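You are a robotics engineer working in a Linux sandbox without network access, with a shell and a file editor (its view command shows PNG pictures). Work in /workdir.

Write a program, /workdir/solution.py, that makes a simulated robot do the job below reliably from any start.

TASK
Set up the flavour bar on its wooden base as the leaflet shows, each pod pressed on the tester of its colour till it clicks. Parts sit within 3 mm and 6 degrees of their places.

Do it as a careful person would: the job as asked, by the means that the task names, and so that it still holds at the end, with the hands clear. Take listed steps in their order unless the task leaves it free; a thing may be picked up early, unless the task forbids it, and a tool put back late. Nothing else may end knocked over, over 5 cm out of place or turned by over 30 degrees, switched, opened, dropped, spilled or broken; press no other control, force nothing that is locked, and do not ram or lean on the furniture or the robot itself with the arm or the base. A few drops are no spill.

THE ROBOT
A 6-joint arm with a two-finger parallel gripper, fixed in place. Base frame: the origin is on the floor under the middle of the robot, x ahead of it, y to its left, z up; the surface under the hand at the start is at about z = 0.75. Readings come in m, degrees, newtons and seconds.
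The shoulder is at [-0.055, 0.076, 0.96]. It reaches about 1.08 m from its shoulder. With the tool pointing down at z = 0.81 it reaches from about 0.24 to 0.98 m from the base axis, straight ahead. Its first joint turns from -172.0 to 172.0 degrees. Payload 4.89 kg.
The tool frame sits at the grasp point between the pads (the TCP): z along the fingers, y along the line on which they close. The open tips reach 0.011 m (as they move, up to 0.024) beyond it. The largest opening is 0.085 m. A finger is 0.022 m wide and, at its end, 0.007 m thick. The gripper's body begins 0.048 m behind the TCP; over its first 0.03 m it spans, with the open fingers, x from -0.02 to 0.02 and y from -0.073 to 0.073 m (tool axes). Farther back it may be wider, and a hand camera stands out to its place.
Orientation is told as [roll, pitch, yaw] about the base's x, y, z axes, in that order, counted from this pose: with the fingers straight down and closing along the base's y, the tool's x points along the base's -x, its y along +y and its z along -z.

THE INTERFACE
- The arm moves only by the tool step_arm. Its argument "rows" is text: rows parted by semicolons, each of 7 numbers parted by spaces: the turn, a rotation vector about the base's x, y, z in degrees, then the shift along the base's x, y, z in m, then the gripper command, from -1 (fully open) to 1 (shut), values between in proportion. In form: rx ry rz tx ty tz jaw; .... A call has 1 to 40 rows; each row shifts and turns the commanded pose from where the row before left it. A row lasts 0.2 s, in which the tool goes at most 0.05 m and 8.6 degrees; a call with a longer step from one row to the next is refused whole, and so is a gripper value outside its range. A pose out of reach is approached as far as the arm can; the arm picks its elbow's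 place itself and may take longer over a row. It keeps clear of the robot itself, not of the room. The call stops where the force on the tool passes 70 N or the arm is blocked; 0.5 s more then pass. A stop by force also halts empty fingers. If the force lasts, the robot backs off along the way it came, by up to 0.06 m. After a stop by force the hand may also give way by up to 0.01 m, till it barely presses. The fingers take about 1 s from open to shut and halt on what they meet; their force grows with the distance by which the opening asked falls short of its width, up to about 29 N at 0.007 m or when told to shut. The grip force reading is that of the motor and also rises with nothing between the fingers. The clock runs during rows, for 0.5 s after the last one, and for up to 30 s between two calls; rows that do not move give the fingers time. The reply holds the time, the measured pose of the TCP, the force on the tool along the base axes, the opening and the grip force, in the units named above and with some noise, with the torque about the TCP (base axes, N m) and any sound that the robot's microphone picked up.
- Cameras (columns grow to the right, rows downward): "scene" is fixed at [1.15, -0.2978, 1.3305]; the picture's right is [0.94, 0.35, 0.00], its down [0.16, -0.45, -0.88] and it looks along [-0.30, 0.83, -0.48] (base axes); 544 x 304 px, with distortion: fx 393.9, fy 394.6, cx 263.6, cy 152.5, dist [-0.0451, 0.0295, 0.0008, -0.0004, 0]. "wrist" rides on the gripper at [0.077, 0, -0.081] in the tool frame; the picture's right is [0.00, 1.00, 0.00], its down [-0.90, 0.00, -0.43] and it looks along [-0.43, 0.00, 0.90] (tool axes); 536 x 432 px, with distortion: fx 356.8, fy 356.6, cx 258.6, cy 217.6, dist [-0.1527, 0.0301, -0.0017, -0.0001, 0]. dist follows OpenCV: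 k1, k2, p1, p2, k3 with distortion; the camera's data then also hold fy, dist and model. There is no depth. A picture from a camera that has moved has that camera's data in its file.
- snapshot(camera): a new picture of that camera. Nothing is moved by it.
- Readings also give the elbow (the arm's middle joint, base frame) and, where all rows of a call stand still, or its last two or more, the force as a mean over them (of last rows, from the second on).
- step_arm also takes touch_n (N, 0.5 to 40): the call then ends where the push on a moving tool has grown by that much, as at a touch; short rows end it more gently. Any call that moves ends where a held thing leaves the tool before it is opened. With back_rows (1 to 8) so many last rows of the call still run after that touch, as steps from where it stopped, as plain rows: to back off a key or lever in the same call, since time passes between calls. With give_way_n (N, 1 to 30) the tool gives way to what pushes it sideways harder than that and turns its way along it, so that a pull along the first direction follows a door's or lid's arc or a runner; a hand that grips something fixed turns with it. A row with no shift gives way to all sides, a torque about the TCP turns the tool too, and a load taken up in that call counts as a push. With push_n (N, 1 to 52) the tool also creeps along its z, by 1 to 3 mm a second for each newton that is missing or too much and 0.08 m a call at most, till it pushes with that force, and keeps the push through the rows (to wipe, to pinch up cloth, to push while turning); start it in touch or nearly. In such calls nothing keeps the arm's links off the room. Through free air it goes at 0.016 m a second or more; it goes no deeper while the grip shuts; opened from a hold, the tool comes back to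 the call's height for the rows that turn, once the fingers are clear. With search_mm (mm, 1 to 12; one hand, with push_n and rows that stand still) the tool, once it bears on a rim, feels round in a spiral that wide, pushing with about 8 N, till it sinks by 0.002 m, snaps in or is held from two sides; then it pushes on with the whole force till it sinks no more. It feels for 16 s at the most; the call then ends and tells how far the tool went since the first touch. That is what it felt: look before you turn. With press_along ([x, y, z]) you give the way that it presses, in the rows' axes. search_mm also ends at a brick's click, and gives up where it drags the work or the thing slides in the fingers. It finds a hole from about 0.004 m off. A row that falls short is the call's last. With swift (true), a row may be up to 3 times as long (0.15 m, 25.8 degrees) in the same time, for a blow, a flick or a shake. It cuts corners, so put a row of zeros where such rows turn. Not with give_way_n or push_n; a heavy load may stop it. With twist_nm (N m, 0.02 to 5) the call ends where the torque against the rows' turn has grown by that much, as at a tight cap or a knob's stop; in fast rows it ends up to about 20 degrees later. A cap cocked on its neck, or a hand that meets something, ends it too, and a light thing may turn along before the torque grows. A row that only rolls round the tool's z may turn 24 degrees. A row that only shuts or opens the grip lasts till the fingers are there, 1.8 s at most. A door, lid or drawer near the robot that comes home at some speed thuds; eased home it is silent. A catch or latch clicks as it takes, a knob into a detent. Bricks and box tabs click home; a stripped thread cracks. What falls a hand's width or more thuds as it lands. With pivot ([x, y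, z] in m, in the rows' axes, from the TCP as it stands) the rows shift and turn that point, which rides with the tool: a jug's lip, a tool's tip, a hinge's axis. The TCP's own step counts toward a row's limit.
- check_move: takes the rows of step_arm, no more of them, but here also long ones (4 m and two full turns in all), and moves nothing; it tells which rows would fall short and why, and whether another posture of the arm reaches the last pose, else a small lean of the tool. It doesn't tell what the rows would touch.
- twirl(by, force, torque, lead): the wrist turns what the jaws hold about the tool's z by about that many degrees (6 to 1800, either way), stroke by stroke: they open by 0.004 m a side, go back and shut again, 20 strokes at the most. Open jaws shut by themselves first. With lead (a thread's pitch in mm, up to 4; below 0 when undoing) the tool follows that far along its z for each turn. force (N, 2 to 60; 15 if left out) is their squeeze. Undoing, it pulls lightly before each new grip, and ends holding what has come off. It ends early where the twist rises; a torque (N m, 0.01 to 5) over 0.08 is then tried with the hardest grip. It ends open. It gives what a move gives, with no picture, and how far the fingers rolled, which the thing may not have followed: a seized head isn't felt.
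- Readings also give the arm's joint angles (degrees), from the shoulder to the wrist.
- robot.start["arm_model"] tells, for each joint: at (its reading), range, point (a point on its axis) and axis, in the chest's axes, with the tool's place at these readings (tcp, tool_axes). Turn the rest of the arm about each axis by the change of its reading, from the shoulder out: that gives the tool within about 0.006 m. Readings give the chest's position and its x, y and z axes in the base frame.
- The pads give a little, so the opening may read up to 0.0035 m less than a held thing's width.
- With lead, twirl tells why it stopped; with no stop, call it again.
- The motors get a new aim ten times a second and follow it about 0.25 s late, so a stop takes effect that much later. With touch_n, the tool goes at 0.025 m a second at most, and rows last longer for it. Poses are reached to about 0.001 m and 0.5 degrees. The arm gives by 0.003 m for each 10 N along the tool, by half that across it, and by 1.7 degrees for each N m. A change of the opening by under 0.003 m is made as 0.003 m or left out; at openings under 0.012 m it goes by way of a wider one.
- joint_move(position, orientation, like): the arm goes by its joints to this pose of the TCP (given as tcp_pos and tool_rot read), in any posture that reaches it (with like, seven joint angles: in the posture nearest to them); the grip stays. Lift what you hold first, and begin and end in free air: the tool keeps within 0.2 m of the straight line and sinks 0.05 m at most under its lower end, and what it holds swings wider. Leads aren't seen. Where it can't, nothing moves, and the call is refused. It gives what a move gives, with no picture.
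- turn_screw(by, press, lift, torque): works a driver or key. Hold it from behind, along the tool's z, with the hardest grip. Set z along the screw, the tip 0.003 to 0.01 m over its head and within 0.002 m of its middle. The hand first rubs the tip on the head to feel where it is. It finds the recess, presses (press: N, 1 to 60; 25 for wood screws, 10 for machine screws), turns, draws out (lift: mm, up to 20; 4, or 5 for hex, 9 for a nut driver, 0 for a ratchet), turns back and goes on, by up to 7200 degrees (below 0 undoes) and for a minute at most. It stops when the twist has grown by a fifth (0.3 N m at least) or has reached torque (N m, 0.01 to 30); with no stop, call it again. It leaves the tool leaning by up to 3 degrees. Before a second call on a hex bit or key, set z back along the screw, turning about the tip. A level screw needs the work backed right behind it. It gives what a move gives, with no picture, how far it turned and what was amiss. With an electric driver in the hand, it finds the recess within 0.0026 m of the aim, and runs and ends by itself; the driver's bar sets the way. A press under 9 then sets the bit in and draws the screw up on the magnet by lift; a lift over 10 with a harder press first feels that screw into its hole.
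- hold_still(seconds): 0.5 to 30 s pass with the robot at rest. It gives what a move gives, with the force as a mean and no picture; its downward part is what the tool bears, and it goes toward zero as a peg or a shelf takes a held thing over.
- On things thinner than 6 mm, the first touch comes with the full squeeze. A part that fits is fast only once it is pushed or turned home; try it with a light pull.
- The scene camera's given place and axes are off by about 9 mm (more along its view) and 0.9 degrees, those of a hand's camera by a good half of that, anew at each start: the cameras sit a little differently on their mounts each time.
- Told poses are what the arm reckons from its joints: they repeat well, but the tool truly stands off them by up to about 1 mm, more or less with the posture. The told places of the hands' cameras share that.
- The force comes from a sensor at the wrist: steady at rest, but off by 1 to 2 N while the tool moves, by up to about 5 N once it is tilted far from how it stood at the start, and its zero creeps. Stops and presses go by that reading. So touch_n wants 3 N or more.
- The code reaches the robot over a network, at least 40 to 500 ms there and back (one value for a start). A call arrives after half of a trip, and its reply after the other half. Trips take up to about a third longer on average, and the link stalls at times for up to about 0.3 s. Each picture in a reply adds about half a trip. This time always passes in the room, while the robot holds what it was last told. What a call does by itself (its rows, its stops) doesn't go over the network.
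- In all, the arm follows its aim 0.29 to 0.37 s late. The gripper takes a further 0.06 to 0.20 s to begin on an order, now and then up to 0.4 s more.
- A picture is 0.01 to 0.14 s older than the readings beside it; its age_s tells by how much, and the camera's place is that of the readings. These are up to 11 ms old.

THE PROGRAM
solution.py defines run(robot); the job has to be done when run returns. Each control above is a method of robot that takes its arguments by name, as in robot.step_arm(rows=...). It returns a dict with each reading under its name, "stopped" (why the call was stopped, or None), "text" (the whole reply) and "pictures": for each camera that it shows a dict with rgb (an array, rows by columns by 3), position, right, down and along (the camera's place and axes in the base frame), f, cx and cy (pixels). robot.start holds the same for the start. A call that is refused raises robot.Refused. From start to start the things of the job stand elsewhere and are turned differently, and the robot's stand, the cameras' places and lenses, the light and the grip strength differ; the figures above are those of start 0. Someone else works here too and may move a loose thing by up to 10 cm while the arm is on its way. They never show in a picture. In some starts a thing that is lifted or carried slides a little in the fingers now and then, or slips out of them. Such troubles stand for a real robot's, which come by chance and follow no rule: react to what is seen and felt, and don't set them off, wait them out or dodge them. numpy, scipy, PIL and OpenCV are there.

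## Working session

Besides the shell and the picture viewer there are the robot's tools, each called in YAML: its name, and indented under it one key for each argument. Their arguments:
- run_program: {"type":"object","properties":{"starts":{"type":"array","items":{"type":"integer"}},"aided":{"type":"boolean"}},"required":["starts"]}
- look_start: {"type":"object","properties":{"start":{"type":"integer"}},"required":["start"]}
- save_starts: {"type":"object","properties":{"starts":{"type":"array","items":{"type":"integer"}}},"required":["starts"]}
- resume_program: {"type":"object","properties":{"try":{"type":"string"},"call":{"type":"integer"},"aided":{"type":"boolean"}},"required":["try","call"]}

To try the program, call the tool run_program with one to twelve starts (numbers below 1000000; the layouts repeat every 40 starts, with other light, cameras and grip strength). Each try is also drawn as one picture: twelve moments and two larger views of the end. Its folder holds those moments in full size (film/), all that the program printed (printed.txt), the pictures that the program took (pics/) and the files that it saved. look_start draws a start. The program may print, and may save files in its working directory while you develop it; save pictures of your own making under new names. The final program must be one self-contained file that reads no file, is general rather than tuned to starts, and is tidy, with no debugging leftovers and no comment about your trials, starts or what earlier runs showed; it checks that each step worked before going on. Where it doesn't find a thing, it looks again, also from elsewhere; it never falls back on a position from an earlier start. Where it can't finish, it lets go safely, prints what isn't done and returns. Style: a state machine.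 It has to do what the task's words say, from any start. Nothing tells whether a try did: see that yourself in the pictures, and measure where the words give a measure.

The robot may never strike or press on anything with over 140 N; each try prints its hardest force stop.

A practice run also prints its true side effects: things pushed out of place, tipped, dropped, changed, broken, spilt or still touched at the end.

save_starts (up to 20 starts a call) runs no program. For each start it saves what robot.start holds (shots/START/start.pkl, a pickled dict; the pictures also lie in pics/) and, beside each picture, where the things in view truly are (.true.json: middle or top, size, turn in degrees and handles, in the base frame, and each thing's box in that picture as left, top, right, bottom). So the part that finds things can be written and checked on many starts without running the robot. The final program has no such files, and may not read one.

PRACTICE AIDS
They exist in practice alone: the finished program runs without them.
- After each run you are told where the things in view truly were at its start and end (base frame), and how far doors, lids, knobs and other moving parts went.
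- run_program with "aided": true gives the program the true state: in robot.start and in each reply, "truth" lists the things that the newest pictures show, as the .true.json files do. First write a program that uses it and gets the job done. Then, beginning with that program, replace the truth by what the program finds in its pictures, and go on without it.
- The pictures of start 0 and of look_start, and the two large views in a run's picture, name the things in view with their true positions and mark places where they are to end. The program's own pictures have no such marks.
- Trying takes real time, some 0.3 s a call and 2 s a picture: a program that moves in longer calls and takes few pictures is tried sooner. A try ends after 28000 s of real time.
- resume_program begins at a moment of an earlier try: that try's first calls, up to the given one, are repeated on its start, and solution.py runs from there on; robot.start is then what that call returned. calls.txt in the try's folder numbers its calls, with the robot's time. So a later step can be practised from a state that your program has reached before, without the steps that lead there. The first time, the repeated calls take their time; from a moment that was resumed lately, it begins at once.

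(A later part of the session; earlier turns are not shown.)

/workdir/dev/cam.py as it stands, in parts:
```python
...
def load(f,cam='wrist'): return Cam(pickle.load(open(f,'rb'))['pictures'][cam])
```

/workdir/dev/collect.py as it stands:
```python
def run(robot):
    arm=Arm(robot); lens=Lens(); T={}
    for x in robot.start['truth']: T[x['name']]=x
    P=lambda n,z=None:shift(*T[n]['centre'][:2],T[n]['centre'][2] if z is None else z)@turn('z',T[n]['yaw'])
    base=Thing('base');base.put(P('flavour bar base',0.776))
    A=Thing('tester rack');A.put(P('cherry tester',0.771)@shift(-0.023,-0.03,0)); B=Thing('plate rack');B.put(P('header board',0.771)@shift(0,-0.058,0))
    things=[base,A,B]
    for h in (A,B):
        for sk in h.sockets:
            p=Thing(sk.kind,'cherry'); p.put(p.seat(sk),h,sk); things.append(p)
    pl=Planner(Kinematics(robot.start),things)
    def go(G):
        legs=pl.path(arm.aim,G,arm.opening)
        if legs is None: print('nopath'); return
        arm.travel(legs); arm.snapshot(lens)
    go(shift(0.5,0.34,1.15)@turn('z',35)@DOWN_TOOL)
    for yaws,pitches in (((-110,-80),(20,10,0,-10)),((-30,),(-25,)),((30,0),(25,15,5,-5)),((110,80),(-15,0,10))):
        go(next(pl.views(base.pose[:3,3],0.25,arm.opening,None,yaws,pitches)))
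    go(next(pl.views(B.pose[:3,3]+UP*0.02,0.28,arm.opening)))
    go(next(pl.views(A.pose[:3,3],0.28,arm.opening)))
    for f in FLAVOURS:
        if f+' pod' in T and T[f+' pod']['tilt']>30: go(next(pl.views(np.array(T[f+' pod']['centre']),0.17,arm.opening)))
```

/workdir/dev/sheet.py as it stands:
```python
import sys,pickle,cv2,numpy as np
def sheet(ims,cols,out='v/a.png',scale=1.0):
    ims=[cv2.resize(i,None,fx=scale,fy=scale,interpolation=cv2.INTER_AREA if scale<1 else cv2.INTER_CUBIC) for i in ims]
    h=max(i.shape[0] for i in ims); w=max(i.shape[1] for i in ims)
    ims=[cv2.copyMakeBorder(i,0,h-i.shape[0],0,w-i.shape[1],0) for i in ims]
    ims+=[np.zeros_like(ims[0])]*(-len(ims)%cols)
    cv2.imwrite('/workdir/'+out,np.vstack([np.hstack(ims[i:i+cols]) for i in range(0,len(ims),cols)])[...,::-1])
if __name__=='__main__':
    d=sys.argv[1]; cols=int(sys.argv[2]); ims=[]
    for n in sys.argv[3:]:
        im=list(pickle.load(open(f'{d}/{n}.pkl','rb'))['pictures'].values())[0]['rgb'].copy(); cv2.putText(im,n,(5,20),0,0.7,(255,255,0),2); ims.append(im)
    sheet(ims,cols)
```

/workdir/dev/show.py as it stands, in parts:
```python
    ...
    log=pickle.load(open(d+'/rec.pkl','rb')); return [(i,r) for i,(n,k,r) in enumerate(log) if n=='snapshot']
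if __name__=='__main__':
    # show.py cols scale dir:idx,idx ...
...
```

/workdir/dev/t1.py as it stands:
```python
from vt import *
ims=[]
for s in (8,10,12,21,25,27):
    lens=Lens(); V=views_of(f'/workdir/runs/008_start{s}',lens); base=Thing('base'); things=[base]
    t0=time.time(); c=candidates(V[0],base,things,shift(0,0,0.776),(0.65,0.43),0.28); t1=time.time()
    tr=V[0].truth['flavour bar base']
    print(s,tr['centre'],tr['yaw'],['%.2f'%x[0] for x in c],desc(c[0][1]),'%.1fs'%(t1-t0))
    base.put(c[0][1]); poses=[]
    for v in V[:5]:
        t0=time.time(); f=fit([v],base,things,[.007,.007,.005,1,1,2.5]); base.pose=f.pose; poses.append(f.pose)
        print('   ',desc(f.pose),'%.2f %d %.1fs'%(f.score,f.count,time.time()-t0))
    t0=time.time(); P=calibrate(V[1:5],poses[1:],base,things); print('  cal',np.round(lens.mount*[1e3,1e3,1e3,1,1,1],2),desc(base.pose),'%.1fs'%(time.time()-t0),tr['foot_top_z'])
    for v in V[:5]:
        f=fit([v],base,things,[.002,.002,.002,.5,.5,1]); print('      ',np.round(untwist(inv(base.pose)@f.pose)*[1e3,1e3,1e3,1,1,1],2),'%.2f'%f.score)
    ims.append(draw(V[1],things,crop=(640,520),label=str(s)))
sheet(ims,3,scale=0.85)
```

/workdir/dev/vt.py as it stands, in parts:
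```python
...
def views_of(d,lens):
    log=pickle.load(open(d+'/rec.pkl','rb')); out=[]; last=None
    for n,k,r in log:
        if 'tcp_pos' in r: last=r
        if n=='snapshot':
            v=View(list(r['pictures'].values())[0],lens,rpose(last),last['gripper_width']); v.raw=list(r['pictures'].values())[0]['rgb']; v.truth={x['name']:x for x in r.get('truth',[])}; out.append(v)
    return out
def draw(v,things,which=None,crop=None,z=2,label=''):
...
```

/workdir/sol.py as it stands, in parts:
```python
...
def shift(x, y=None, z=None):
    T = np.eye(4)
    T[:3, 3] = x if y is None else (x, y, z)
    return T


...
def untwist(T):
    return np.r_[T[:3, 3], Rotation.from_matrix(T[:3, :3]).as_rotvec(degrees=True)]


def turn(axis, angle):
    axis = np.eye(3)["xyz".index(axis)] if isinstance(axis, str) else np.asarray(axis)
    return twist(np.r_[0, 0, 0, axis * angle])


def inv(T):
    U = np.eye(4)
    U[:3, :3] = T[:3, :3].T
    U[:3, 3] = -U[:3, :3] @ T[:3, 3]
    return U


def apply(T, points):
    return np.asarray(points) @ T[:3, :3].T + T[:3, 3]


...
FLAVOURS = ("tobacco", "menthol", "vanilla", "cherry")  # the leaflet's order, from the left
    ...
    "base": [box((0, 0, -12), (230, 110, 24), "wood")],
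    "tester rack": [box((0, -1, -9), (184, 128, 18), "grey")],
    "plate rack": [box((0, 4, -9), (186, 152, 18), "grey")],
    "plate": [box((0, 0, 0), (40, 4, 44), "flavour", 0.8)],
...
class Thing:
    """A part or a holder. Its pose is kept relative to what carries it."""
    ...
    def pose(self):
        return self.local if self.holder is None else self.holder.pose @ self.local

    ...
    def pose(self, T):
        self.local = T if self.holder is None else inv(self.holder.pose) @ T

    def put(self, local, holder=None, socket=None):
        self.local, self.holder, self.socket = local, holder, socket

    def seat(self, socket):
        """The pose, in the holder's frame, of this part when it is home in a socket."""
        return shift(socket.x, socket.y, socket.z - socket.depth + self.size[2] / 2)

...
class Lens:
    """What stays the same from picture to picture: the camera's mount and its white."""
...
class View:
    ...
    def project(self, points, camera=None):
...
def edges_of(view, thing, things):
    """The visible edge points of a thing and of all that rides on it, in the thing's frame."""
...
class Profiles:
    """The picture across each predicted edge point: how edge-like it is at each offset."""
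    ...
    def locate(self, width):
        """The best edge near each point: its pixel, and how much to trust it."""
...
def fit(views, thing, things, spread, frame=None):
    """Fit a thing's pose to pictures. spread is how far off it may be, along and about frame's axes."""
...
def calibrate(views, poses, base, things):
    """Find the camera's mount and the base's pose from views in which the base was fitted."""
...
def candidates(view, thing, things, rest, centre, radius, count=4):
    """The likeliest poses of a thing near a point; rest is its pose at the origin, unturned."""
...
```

View /workdir/v/a.png

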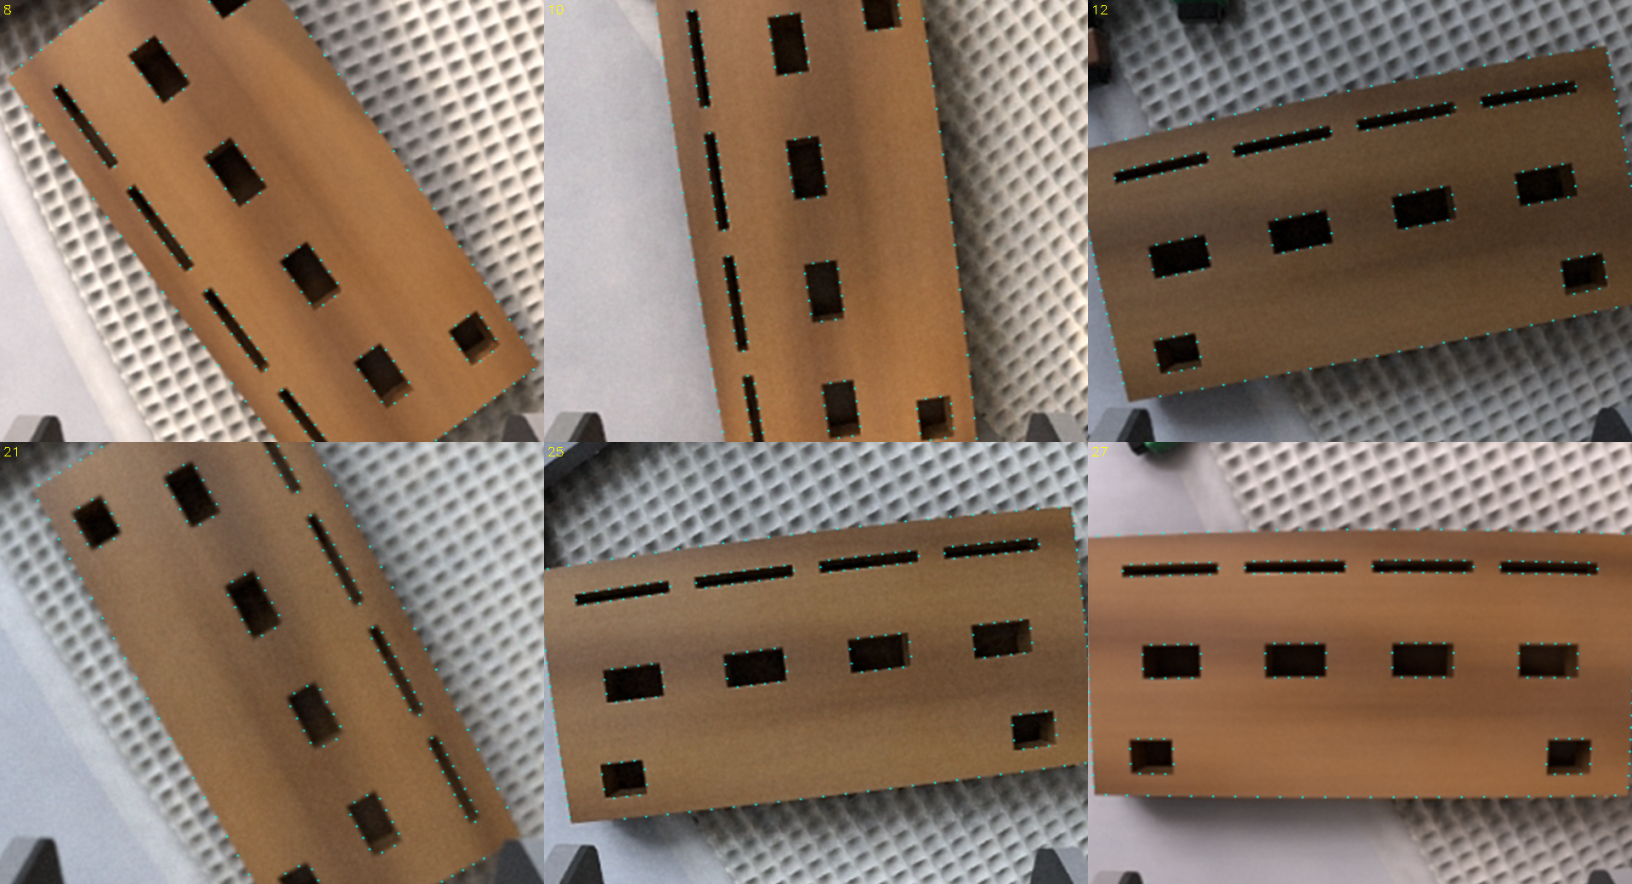

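```bash
cd /workdir && export OMP_NUM_THREADS=1 && cd dev; sed -i 's/calibrate(V\[1:5\],poses\[1:\],base,things)/calibrate(V[:5],poses,base,things)/' t1.py;  python3 t1.py | grep -A5 cal
cat > t2.py <<'EOF'
from vt import *
def kit():
    base=Thing('base');A=Thing('tester rack');B=Thing('plate rack');things=[base,A,B]
    def add(kind,fl,h,k):
        p=Thing(kind,fl); sk=[x for x in h.sockets if x.kind==kind][k]; p.put(p.seat(sk),h,sk); things.append(p)
    for f in FLAVOURS: add('plate',f,B,'mctv'.index(f[0])); add('tester',f,A,'vtcm'.index(f[0]))
    add('post',None,B,0);add('post',None,B,1);add('header',None,B,0)
    return base,A,B,things
def prep(s):
    lens=Lens(); V=views_of(f'/workdir/runs/008_start{s}',lens); base,A,B,things=kit()
    base.put(candidates(V[0],base,things,shift(0,0,0.776),(0.65,0.43),0.28)[0][1]); poses=[]
    for v in V[:5]:
        f=fit([v],base,things,[.007,.007,.005,1,1,2.5]); base.pose=f.pose; poses.append(f.pose)
    calibrate(V[:5],poses,base,things)
    return V,base,A,B,things
if __name__=='__main__':
  ims=[]
  for s in (8,10,12,21,25,27):
    V,base,A,B,things=prep(s); print(s)
    for h,k,ref,off in ((B,5,'header board',(0,-0.058,0)),(A,6,'cherry tester',(-0.023,-0.03,0))):
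        tr=V[k].truth[ref]; T=shift(*tr['centre'][:2],0.771)@turn('z',tr['yaw'])@shift(*off)
        for vi in (0,k):
            h.local=None; h.put(shift(0,0,-5)); 
            t0=time.time(); c=candidates(V[vi],h,things,shift(0,0,0.771),(0.7,0.45) if vi==0 else T[:2,3],0.35 if vi==0 else 0.12)
            h.put(c[0][1]); f=fit([V[vi]],h,things,[.006,.006,.002,.5,.5,2.5]); h.pose=f.pose
            print('  ',h.name,vi,['%.2f'%x[0] for x in c],np.round(untwist(inv(T)@c[0][1])*[1e3,1e3,1e3,1,1,1],1),'fit',np.round(untwist(inv(T)@f.pose)*[1e3,1e3,1e3,1,1,1],1),'%.2f %d %.1fs'%(f.score,f.count,time.time()-t0))
        if s in (8,12,25): ims.append(draw(V[k],things,[h],crop=(760,640),label=str(s)))
  sheet(ims[::2]+ims[1::2],3,scale=0.75)
EOF
python3 t2.py
```

```text
  cal [-2.29 -2.35  1.23 -0.29  0.5   0.1 ] (0.7178 0.5586 0.7774) yaw -35.8 tilt 0.2 0.1s [0.753, 0.777]
       [-0.04 -0.05  0.01  0.06 -0.01 -0.05] 0.89
       [-0.13 -0.05 -0.01 -0.04 -0.09 -0.01] 0.95
       [-0.02  0.14 -0.17  0.04 -0.02 -0.  ] 0.95
       [ 0.06  0.08 -0.18  0.01  0.06  0.05] 0.94
       [ 0.12 -0.07 -0.11 -0.04 -0.01  0.04] 0.92
--
  cal [ 1.76 -0.55 -4.46  0.4   0.07  0.12] (0.7203 0.3450 0.7763) yaw -76.2 tilt 1.1 0.1s [0.75, 0.778]
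       [ 0.05  0.06 -0.25  0.06  0.02 -0.  ] 0.95
       [-0.03 -0.04 -0.27  0.01 -0.01  0.01] 0.99
       [ 0.04 -0.03 -0.   -0.03 -0.04 -0.04] 0.95
       [-0.09 -0.03  0.18  0.01  0.03  0.01] 0.99
       [ 0.22  0.12  0.1  -0.06 -0.07  0.01] 0.89
--
  cal [-4.52  0.31  1.07  0.04  0.19 -0.12] (0.5975 0.4236 0.7751) yaw -153.3 tilt 0.7 0.1s [0.75, 0.778]
       [ 0.27 -0.02 -0.15  0.01  0.06 -0.03] 0.95
       [-0.04  0.04  0.12  0.06  0.03  0.01] 0.97
       [-0.05 -0.13 -0.37  0.11 -0.01  0.01] 0.96
       [-0.26  0.2   0.09  0.04  0.06  0.04] 0.97
       [ 0.22 -0.01  0.11 -0.11 -0.01 -0.03] 0.93
--
  cal [-0.31  2.29  0.52  0.18 -0.25 -0.13] (0.7890 0.4694 0.7771) yaw 129.9 tilt 0.1 0.1s [0.753, 0.777]
       [-0.03 -0.06 -0.02 -0.    0.04 -0.17] 0.92
       [ 0.19  0.04 -0.18 -0.12  0.09 -0.01] 0.90
       [ 0.02 -0.07 -0.09  0.03 -0.01 -0.02] 0.94
       [-0.04 -0.04  0.04 -0.01 -0.03  0.03] 0.93
       [-0.16  0.07  0.04  0.04  0.09  0.02] 0.88
--
  cal [-1.49  0.62 -1.6   1.06 -0.26 -0.58] (0.7811 0.4831 0.7764) yaw -160.8 tilt 0.5 0.1s [0.753, 0.777]
       [ 0.1  -0.01 -0.23 -0.1  -0.03  0.01] 0.98
       [ 0.4  -0.01 -0.38 -0.21  0.11  0.02] 0.97
       [ 0.24 -0.17  0.68 -0.15 -0.04  0.02] 0.96
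       [-0.18  0.09  0.17 -0.12  0.01 -0.03] 0.95
       [ 0.19  0.22 -0.27 -0.06  0.03  0.01] 0.89
--
  cal [-2.58 -6.5   1.72 -0.1   0.07 -0.02] (0.6726 0.4910 0.7762) yaw -163.7 tilt 0.8 0.1s [0.75, 0.777]
       [ 0.16  0.02 -0.15 -0.03  0.09 -0.02] 0.93
       [0.04 0.07 0.05 0.14 0.1  0.04] 0.98
       [-0.19 -0.12 -0.48  0.17  0.11  0.01] 0.97
       [-0.05  0.16  0.02 -0.09 -0.02 -0.03] 0.98
       [-0.03 -0.02  0.15 -0.02 -0.11  0.01] 0.89
8
   plate rack 0 ['1.43', '1.41', '1.37', '1.31'] [-485.   -78.1   -0.    -0.    -0.  -174. ] fit [-4.905e+02 -8.220e+01 -0.000e+00  1.000e-01  0.000e+00 -1.742e+02] 0.22 300 0.5s
   plate rack 5 ['1.79', '1.32', '1.31', '0.94'] [ 0.  0. -0.  0.  0. -2.] fit [-0.  -0.3  0.6  0.2  0.  -0.4] 0.68 399 0.3s
   tester rack 0 ['1.99', '1.73', '1.61', '1.60'] [-3.2 -1.8  0.   0.   0.   1. ] fit [-0.2 -1.2  1.1 -0.   0.2 -0.4] 0.76 275 0.5s
   tester rack 6 ['2.67', '1.64', '1.63', '1.40'] [0. 0. 0. 0. 0. 1.] fit [-0.2 -1.   0.9 -0.  -0.1 -0.1] 0.57 379 0.3s
10
   plate rack 0 ['1.63', '1.53', '1.47', '1.43'] [-490.7  -29.7   -0.    -0.    -0.  -179. ] fit [-4.930e+02 -3.460e+01 -2.000e-01 -2.000e-01 -0.000e+00 -1.793e+02] 0.19 350 0.5s
   plate rack 5 ['1.84', '1.32', '1.30', '0.87'] [-2.1  2.1  0.   0.   0.   1. ] fit [-0.8  0.6  0.6  0.3  0.1  0. ] 0.67 389 0.3s
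   tester rack 0 ['2.16', '1.80', '1.68', '1.58'] [-1.  -2.5  0.   0.   0.   1. ] fit [-0.9  0.1  0.9 -0.   0.1  0.3] 0.61 332 0.6s
   tester rack 6 ['2.66', '1.39', '1.33', '1.30'] [-0.  0.  0.  0.  0.  1.] fit [-0.7  0.6  0.2 -0.  -0.1 -0. ] 0.60 382 0.3s
12
   plate rack 0 ['1.82', '1.71', '1.66', '1.47'] [-504.2  -12.    -0.    -0.    -0.  -179. ] fit [-4.962e+02 -7.600e+00 -3.000e-01  0.000e+00 -0.000e+00 -1.761e+02] 0.25 346 0.5s
   plate rack 5 ['1.46', '1.19', '1.01', '0.83'] [-4.2  0.   0.   0.   0.   1. ] fit [-1.1  0.1 -0.7  0.2  0.1 -0.1] 0.63 437 0.3s
   tester rack 0 ['2.30', '1.86', '1.47', '1.43'] [0.4 0.3 0.  0.  0.  1. ] fit [-0.6 -0.7  0.6 -0.1 -0.  -0.2] 0.76 378 0.5s
   tester rack 6 ['2.65', '1.40', '1.36', '1.30'] [0. 0. 0. 0. 0. 1.] fit [-0.8 -0.6  0.5 -0.1 -0.  -0.1] 0.56 381 0.3s
21
   plate rack 0 ['1.24', '1.17', '1.15', '1.12'] [-493.5  -61.6   -0.    -0.    -0.  -175. ] fit [-4.819e+02 -5.800e+01  0.000e+00 -1.000e-01 -0.000e+00 -1.746e+02] 0.21 275 0.5s
   plate rack 5 ['1.78', '1.36', '1.34', '0.90'] [-0.  0.  0.  0.  0.  1.] fit [-0.1 -0.5  0.5  0.3  0.1  0.3] 0.67 388 0.3s
   tester rack 0 ['1.75', '1.71', '1.69', '1.43'] [  4.6 -37.9   0.    0.    0.    1. ] fit [  2.9 -35.7   0.3  -0.    0.1  -0.1] 0.22 280 0.5s
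   tester rack 6 ['2.53', '1.57', '1.45', '1.44'] [0. 0. 0. 0. 0. 1.] fit [-0.8 -0.8  0.5 -0.  -0.1 -0.2] 0.60 376 0.3s
25
   plate rack 0 ['1.28', '1.24', '1.16', '1.15'] [-489.3  -35.3   -0.    -0.    -0.  -179. ] fit [-4.792e+02 -3.030e+01  3.000e-01 -1.000e-01 -0.000e+00 -1.787e+02] 0.23 284 0.5s
   plate rack 5 ['1.91', '1.49', '1.12', '0.91'] [-4.2  0.   0.   0.   0.   1. ] fit [ 0.2 -0.4 -0.3  0.1 -0.1  0.2] 0.70 389 0.3s
   tester rack 0 ['1.79', '1.74', '1.71', '1.47'] [ 0.4 -3.9  0.   0.   0.   1. ] fit [-0.7 -5.   2.6 -0.1  0.4  0.4] 0.77 243 0.5s
   tester rack 6 ['2.59', '1.56', '1.49', '1.42'] [0. 0. 0. 0. 0. 1.] fit [ 0.1 -0.7  0.1 -0.1 -0.2  0.1] 0.59 376 0.3s
27
   plate rack 0 ['1.69', '1.63', '1.52', '1.44'] [-512.4  -43.6   -0.     0.     0.   174. ] fit [-5.140e+02 -4.880e+01 -7.000e-01 -2.000e-01 -1.000e-01  1.729e+02] 0.18 357 0.5s
   plate rack 5 ['1.65', '1.25', '1.20', '0.86'] [0. 0. 0. 0. 0. 2.] fit [-0.7 -0.3  0.6  0.3  0.1  0. ] 0.66 391 0.3s
   tester rack 0 ['2.10', '1.91', '1.64', '1.53'] [-1.1 -3.3  0.   0.   0.   2. ] fit [-0.6 -1.6  0.8 -0.1  0.1  0. ] 0.74 320 0.5s
   tester rack 6 ['2.54', '1.58', '1.50', '1.41'] [-0.  0.  0.  0.  0.  2.] fit [-0.3 -0.1  0.8 -0.2 -0.1  0.1] 0.54 379 0.3s
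```

View /workdir/v/a.png

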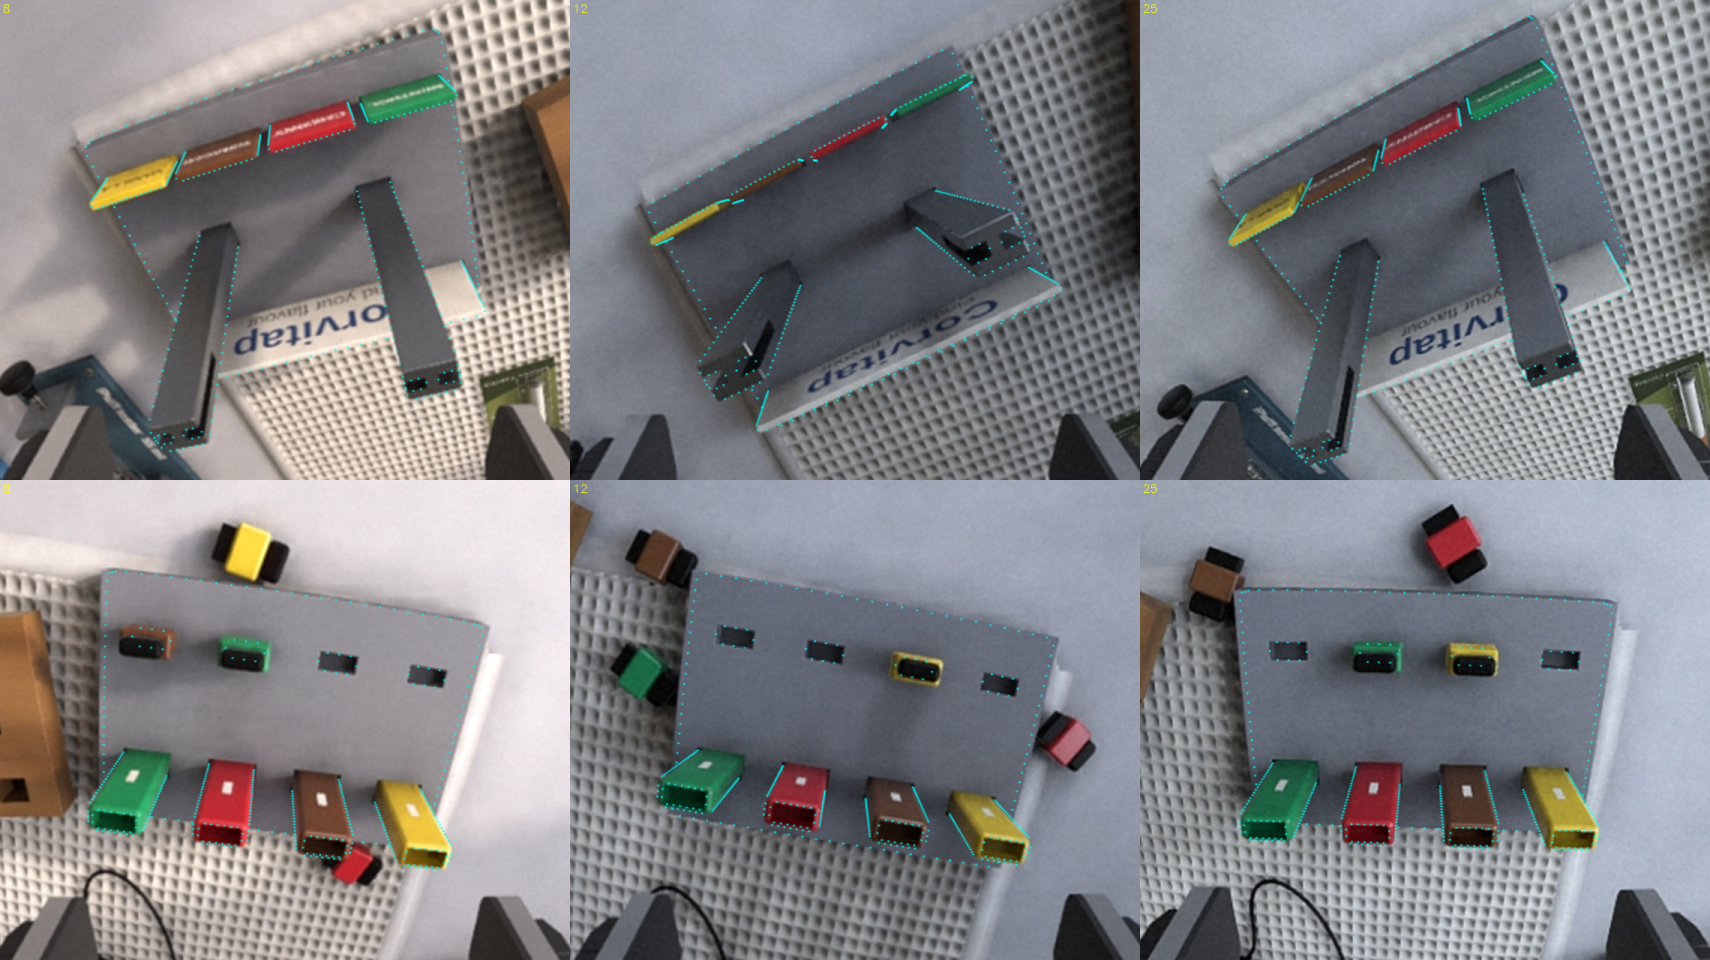

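```bash
cd /workdir/dev && export OMP_NUM_THREADS=1 && cat > t3.py <<'EOF'
from t2 import *
np.set_printoptions(suppress=True,linewidth=200,precision=2)
K=np.array([1e3,1e3,1e3,1,1,1])
def edge_offsets(v,t,things,T=None):
    """mm offset (outward) of measured edge for groups of points"""
    e=edges_of(v,t,things); p=Profiles(v,e,t.pose,6); spots,trust,off=p.locate(4)
    w=apply(t.pose,e.points); mm=((v.project(w+1e-3*e.outward@t.pose[:3,:3].T)-p.pixels)*p.normals).sum(1)
    return e,off/mm,trust
for s in (8,10,12,21,25,27):
    V,base,A,B,things=prep(s); print(s)
    for h,k,ref,off in ((B,5,'header board',(0,-0.058,0)),(A,6,'cherry tester',(-0.023,-0.03,0))):
        tr=V[k].truth[ref]; T=shift(*tr['centre'][:2],0.771)@turn('z',tr['yaw'])@shift(*off)
        h.put(T); h.pose=fit([V[k]],h,things,[.003,.003,.0005,.2,.2,1.5]).pose
        e,o,trust=edge_offsets(V[k],h,things); row=[]
        c,sz=h.boxes[0].centre,h.boxes[0].size
        for ax in (0,1):
            for sg in (-1,1):
                for zz in (0,-sz[2]):
                    m=(abs(e.points[:,ax]-c[ax]-sg*sz[ax]/2)<1e-4)&(abs(e.points[:,2]-zz)<1e-4)&(trust>0.1)
                    if m.sum()>3: row.append('%s%s%s %.1f'%('-+'[sg>0],'xy'[ax],'T' if zz==0 else 'b',np.median(o[m])))
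        print('  ',h.name,' | '.join(row))
        if s in (8,12,27):
          for t in things:
            if t.holder is h:
                f=fit([V[k]],t,things,[.002,.002,.002,1,1,1.5]); print('      ',t.name,untwist(inv(t.pose)@f.pose)*K,'%.2f %d'%(f.score,f.count))
EOF
python3 t3.py
```

```text
8
   plate rack -xT 2.0 | +xT 1.6 | -yb -0.9
       tobacco plate [ 0.05 -0.13 -0.11 -0.08 -0.09  0.07] 0.92 39
       menthol plate [-1.09  0.35  0.14 -0.06  0.16 -0.34] 0.83 39
       vanilla plate [ 0.09  0.11 -0.11 -0.07  0.    0.11] 1.00 39
       cherry plate [-0.11  0.13 -0.53  0.08 -0.03  0.05] 0.92 38
       post [-0.01 -0.18  0.17 -0.01 -0.01 -0.01] 0.89 70
       post [ 0.38  0.13 -0.12 -0.06  0.05 -0.03] 0.71 66
       header [-0.01  0.34  0.3  -0.05 -0.03  0.14] 0.79 36
   tester rack -xT 2.9 | +xT 2.6 | -yb 1.7 | +yT 0.3
       tobacco tester [-0.21  0.36 -0.18 -0.09  0.01 -0.04] 0.60 66
       menthol tester [ 0.32  0.14 -0.24 -0.18 -0.12 -0.05] 0.77 66
       vanilla tester [-0.44  0.46 -0.4   0.15 -0.21 -0.27] 0.78 66
       cherry tester [-0.11  0.31 -0.56 -0.1   0.02  0.  ] 0.78 69
10
   plate rack -xT 2.2 | +xT 1.3 | -yb -0.7
   tester rack -xT 3.0 | +xT 2.6 | -yT 2.1 | +yT 0.1
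12
   plate rack -xT 2.2 | +xT 1.4 | -yT -0.1 | +yT 0.9
       tobacco plate [-1.21 -0.05  0.1   0.07  0.02  0.65] 0.98 39
       menthol plate [ 0.82  0.03 -0.13  0.09  0.07 -0.24] 0.84 39
       vanilla plate [-0.35 -0.34 -0.22 -0.37  0.01 -0.57] 0.90 38
       cherry plate [ 0.76  0.4   0.25  0.62 -0.01 -0.27] 0.78 40
       post [-0.09 -0.07 -0.35 -0.01  0.17 -0.12] 0.82 66
       post [ 0.43 -0.31 -0.26 -0.16 -0.22  0.05] 0.60 66
       header [-0.14  0.35 -1.13  0.17 -0.08 -0.03] 0.97 60
   tester rack -xT 2.3 | +xT 2.5 | -yT 1.2 | +yT 0.2
       tobacco tester [ 0.23  0.36 -0.44  0.37 -0.28 -0.11] 0.68 66
       menthol tester [-0.71  0.46 -0.31  0.05  0.07  0.14] 0.66 66
       vanilla tester [ 0.18  0.54 -0.61  0.31 -0.23 -0.36] 0.77 66
       cherry tester [-0.22  0.43 -0.7   0.24 -0.19 -0.32] 0.76 66
21
   plate rack -xT 2.5 | +xT 1.1 | -yb -0.6
   tester rack -xT 2.8 | +xT 2.8 | -yb 0.3 | +yT 0.5
25
   plate rack -xT 1.8 | +xT 1.3 | -yb -0.5
   tester rack -xT 2.5 | +xT 2.7 | -yb 0.3 | +yT 0.0
27
   plate rack -xT 2.3 | +xT 1.6 | -yb -0.6
       tobacco plate [-1.29 -0.18 -0.09  0.19  0.06 -0.31] 0.63 39
       menthol plate [-1.24  0.29 -0.21  0.02  0.05 -1.01] 0.88 38
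       vanilla plate [-0.06  0.01 -0.1   0.04  0.01  0.2 ] 1.00 35
       cherry plate [-0.01  0.02 -0.45  0.13 -0.15  0.01] 0.91 38
       post [-0.09  0.2  -0.15  0.07  0.04  0.16] 0.95 66
       post [ 0.39  0.01 -0.1  -0.08 -0.04  0.03] 0.67 66
       header [-0.2   0.47  0.35 -0.04 -0.1   0.12] 0.95 37
   tester rack -xT 2.8 | +xT 2.6 | -yb 1.7 | +yT 1.9
       tobacco tester [-0.3   0.3  -0.55 -0.17 -0.01  0.05] 0.68 66
       menthol tester [ 0.24  0.2  -0.28 -0.16 -0.09  0.01] 0.72 66
       vanilla tester [-0.44  0.38 -0.51  0.04 -0.19 -0.26] 0.83 66
       cherry tester [-0.08  0.31 -0.45 -0.12  0.05 -0.16] 0.77 69
```

```bash
cd /workdir && df -h . /tmp | head; du -sh runs; ls runs/008_start8/pics | head -8; head -5 runs/008_start8/calls.txt | cut -c1-200; free -g; python3 - <<'EOF'
import pickle,numpy as np,cv2
l=pickle.load(open('/workdir/runs/008_start8/rec.pkl','rb'))
import glob
f=sorted(glob.glob('/workdir/runs/008_start8/pics/*wrist.png')); print(f[:3])
im=cv2.imread(f[1])[...,::-1]
for i in (2,4): print(abs(im.astype(int)-l[i][2]['pictures']['wrist']['rgb']).max())
print(l[1][2]['text'])
EOF
cat runs/006_start0/printed.txt | cut -c1-250 | tail -30
```

```text
Filesystem      Size  Used Avail Use% Mounted on
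/dev/vda        252G  1.6G   80G   2% /
/dev/vda        252G  1.6G   80G   2% /
173M	runs
000_scene.json
000_scene.png
000_wrist.json
000_wrist.png
002_wrist.json
002_wrist.png
005_wrist.json
005_wrist.png
1 2.7 s step_arm
2 3.0 s snapshot
3 7.6 s step_arm
4 8.0 s snapshot
5 12.4 s step_arm
               total        used        free      shared  buff/cache   available
Mem:               3           0           3           0           0           3
Swap:              0           0           0
['/workdir/runs/008_start8/pics/000_wrist.png', '/workdir/runs/008_start8/pics/002_wrist.png', '/workdir/runs/008_start8/pics/005_wrist.png']
0
251
clock: 2.7
tcp_pos: [0.5005, 0.3397, 1.1503]
tool_rot: [0.0, -0.2, 34.8]
contact_force: [0.1, -0.1, -0.4]
ft_torque: [0.05, 0.04, 0.03]
gripper_width: 0.0852
gripper_force: 0.1
joint angles: [23.7, 6.4, 0.0, 82.2, 88.8, 89.9, -11.2]
elbow: [0.0999, 0.0252, 1.3819]
joints allow a turn about the tool's z of: [180.0, -160.0]
chest position: [0.0001, -0.0, 0.96]
chest axes: [[1.0, -0.0001, 0.0], [0.0001, 1.0, 0.0], [0.0, 0.0, 1.0]]
chest position: [-0.0001, 0.0, 0.9601]
chest axes: [[1.0, 0.0, 0.0], [0.0, 1.0, 0.0], [0.0, 0.0, 1.0]]
stopped in row 8: the force on the tool changed by as much as was asked; the commanded pose now lies on the row's line, as far along as the tool got
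 press 20 [ 0.5  -0.23 -7.3 ] F [-2.6, -1.8, 19.4] w 0.0241 28.5 t 261.8 {'heard': 'snap'}
clock: 261.8
tcp_pos: [0.7454, 0.4916, 0.8657]
tool_rot: [-0.9, -0.2, 120.1]
contact_force: [-2.6, -1.8, 19.4]
ft_torque: [0.08, -0.02, 0.02]
gripper_width: 0.0241
gripper_force: 28.5
joint angles: [26.4, 55.3, 0.0, 48.9, 105.1, 89.8, -93.7]
elbow: [0.37, 0.1619, 1.2019]
joints allow a turn about the tool's z of: [260.0, -80.0]
chest position: [-0.0006, -0.0003, 0.9601]
chest axes: [[1.0, 0.0, 0.0005], [0.0, 1.0, 0.0003], [-0.0005, -0.0003, 1.0]]
heard: snap
 press 30 [ 0.88 -0.35 -8.11] F [-4.5, -3.0, 37.3] w 0.0241 28.2 t 265.1 {}
clock: 265.1
tcp_pos: [0.7458, 0.4917, 0.8649]
tool_rot: [-1.4, -0.1, 120.1]
contact_force: [-4.5, -3.0, 37.3]
ft_torque: [-0.01, 0.11, 0.01]
gripper_width: 0.0241
gripper_force: 28.2
joint angles: [26.4, 55.3, 0.0, 49.3, 105.8, 89.8, -93.7]
elbow: [0.37, 0.1619, 1.2019]
joints allow a turn about the tool's z of: [260.0, -80.0]
chest position: [-0.001, -0.0006, 0.96]
chest axes: [[1.0, 0.0, 0.001], [0.0, 1.0, 0.0007], [-0.001, -0.0007, 1.0]]
```

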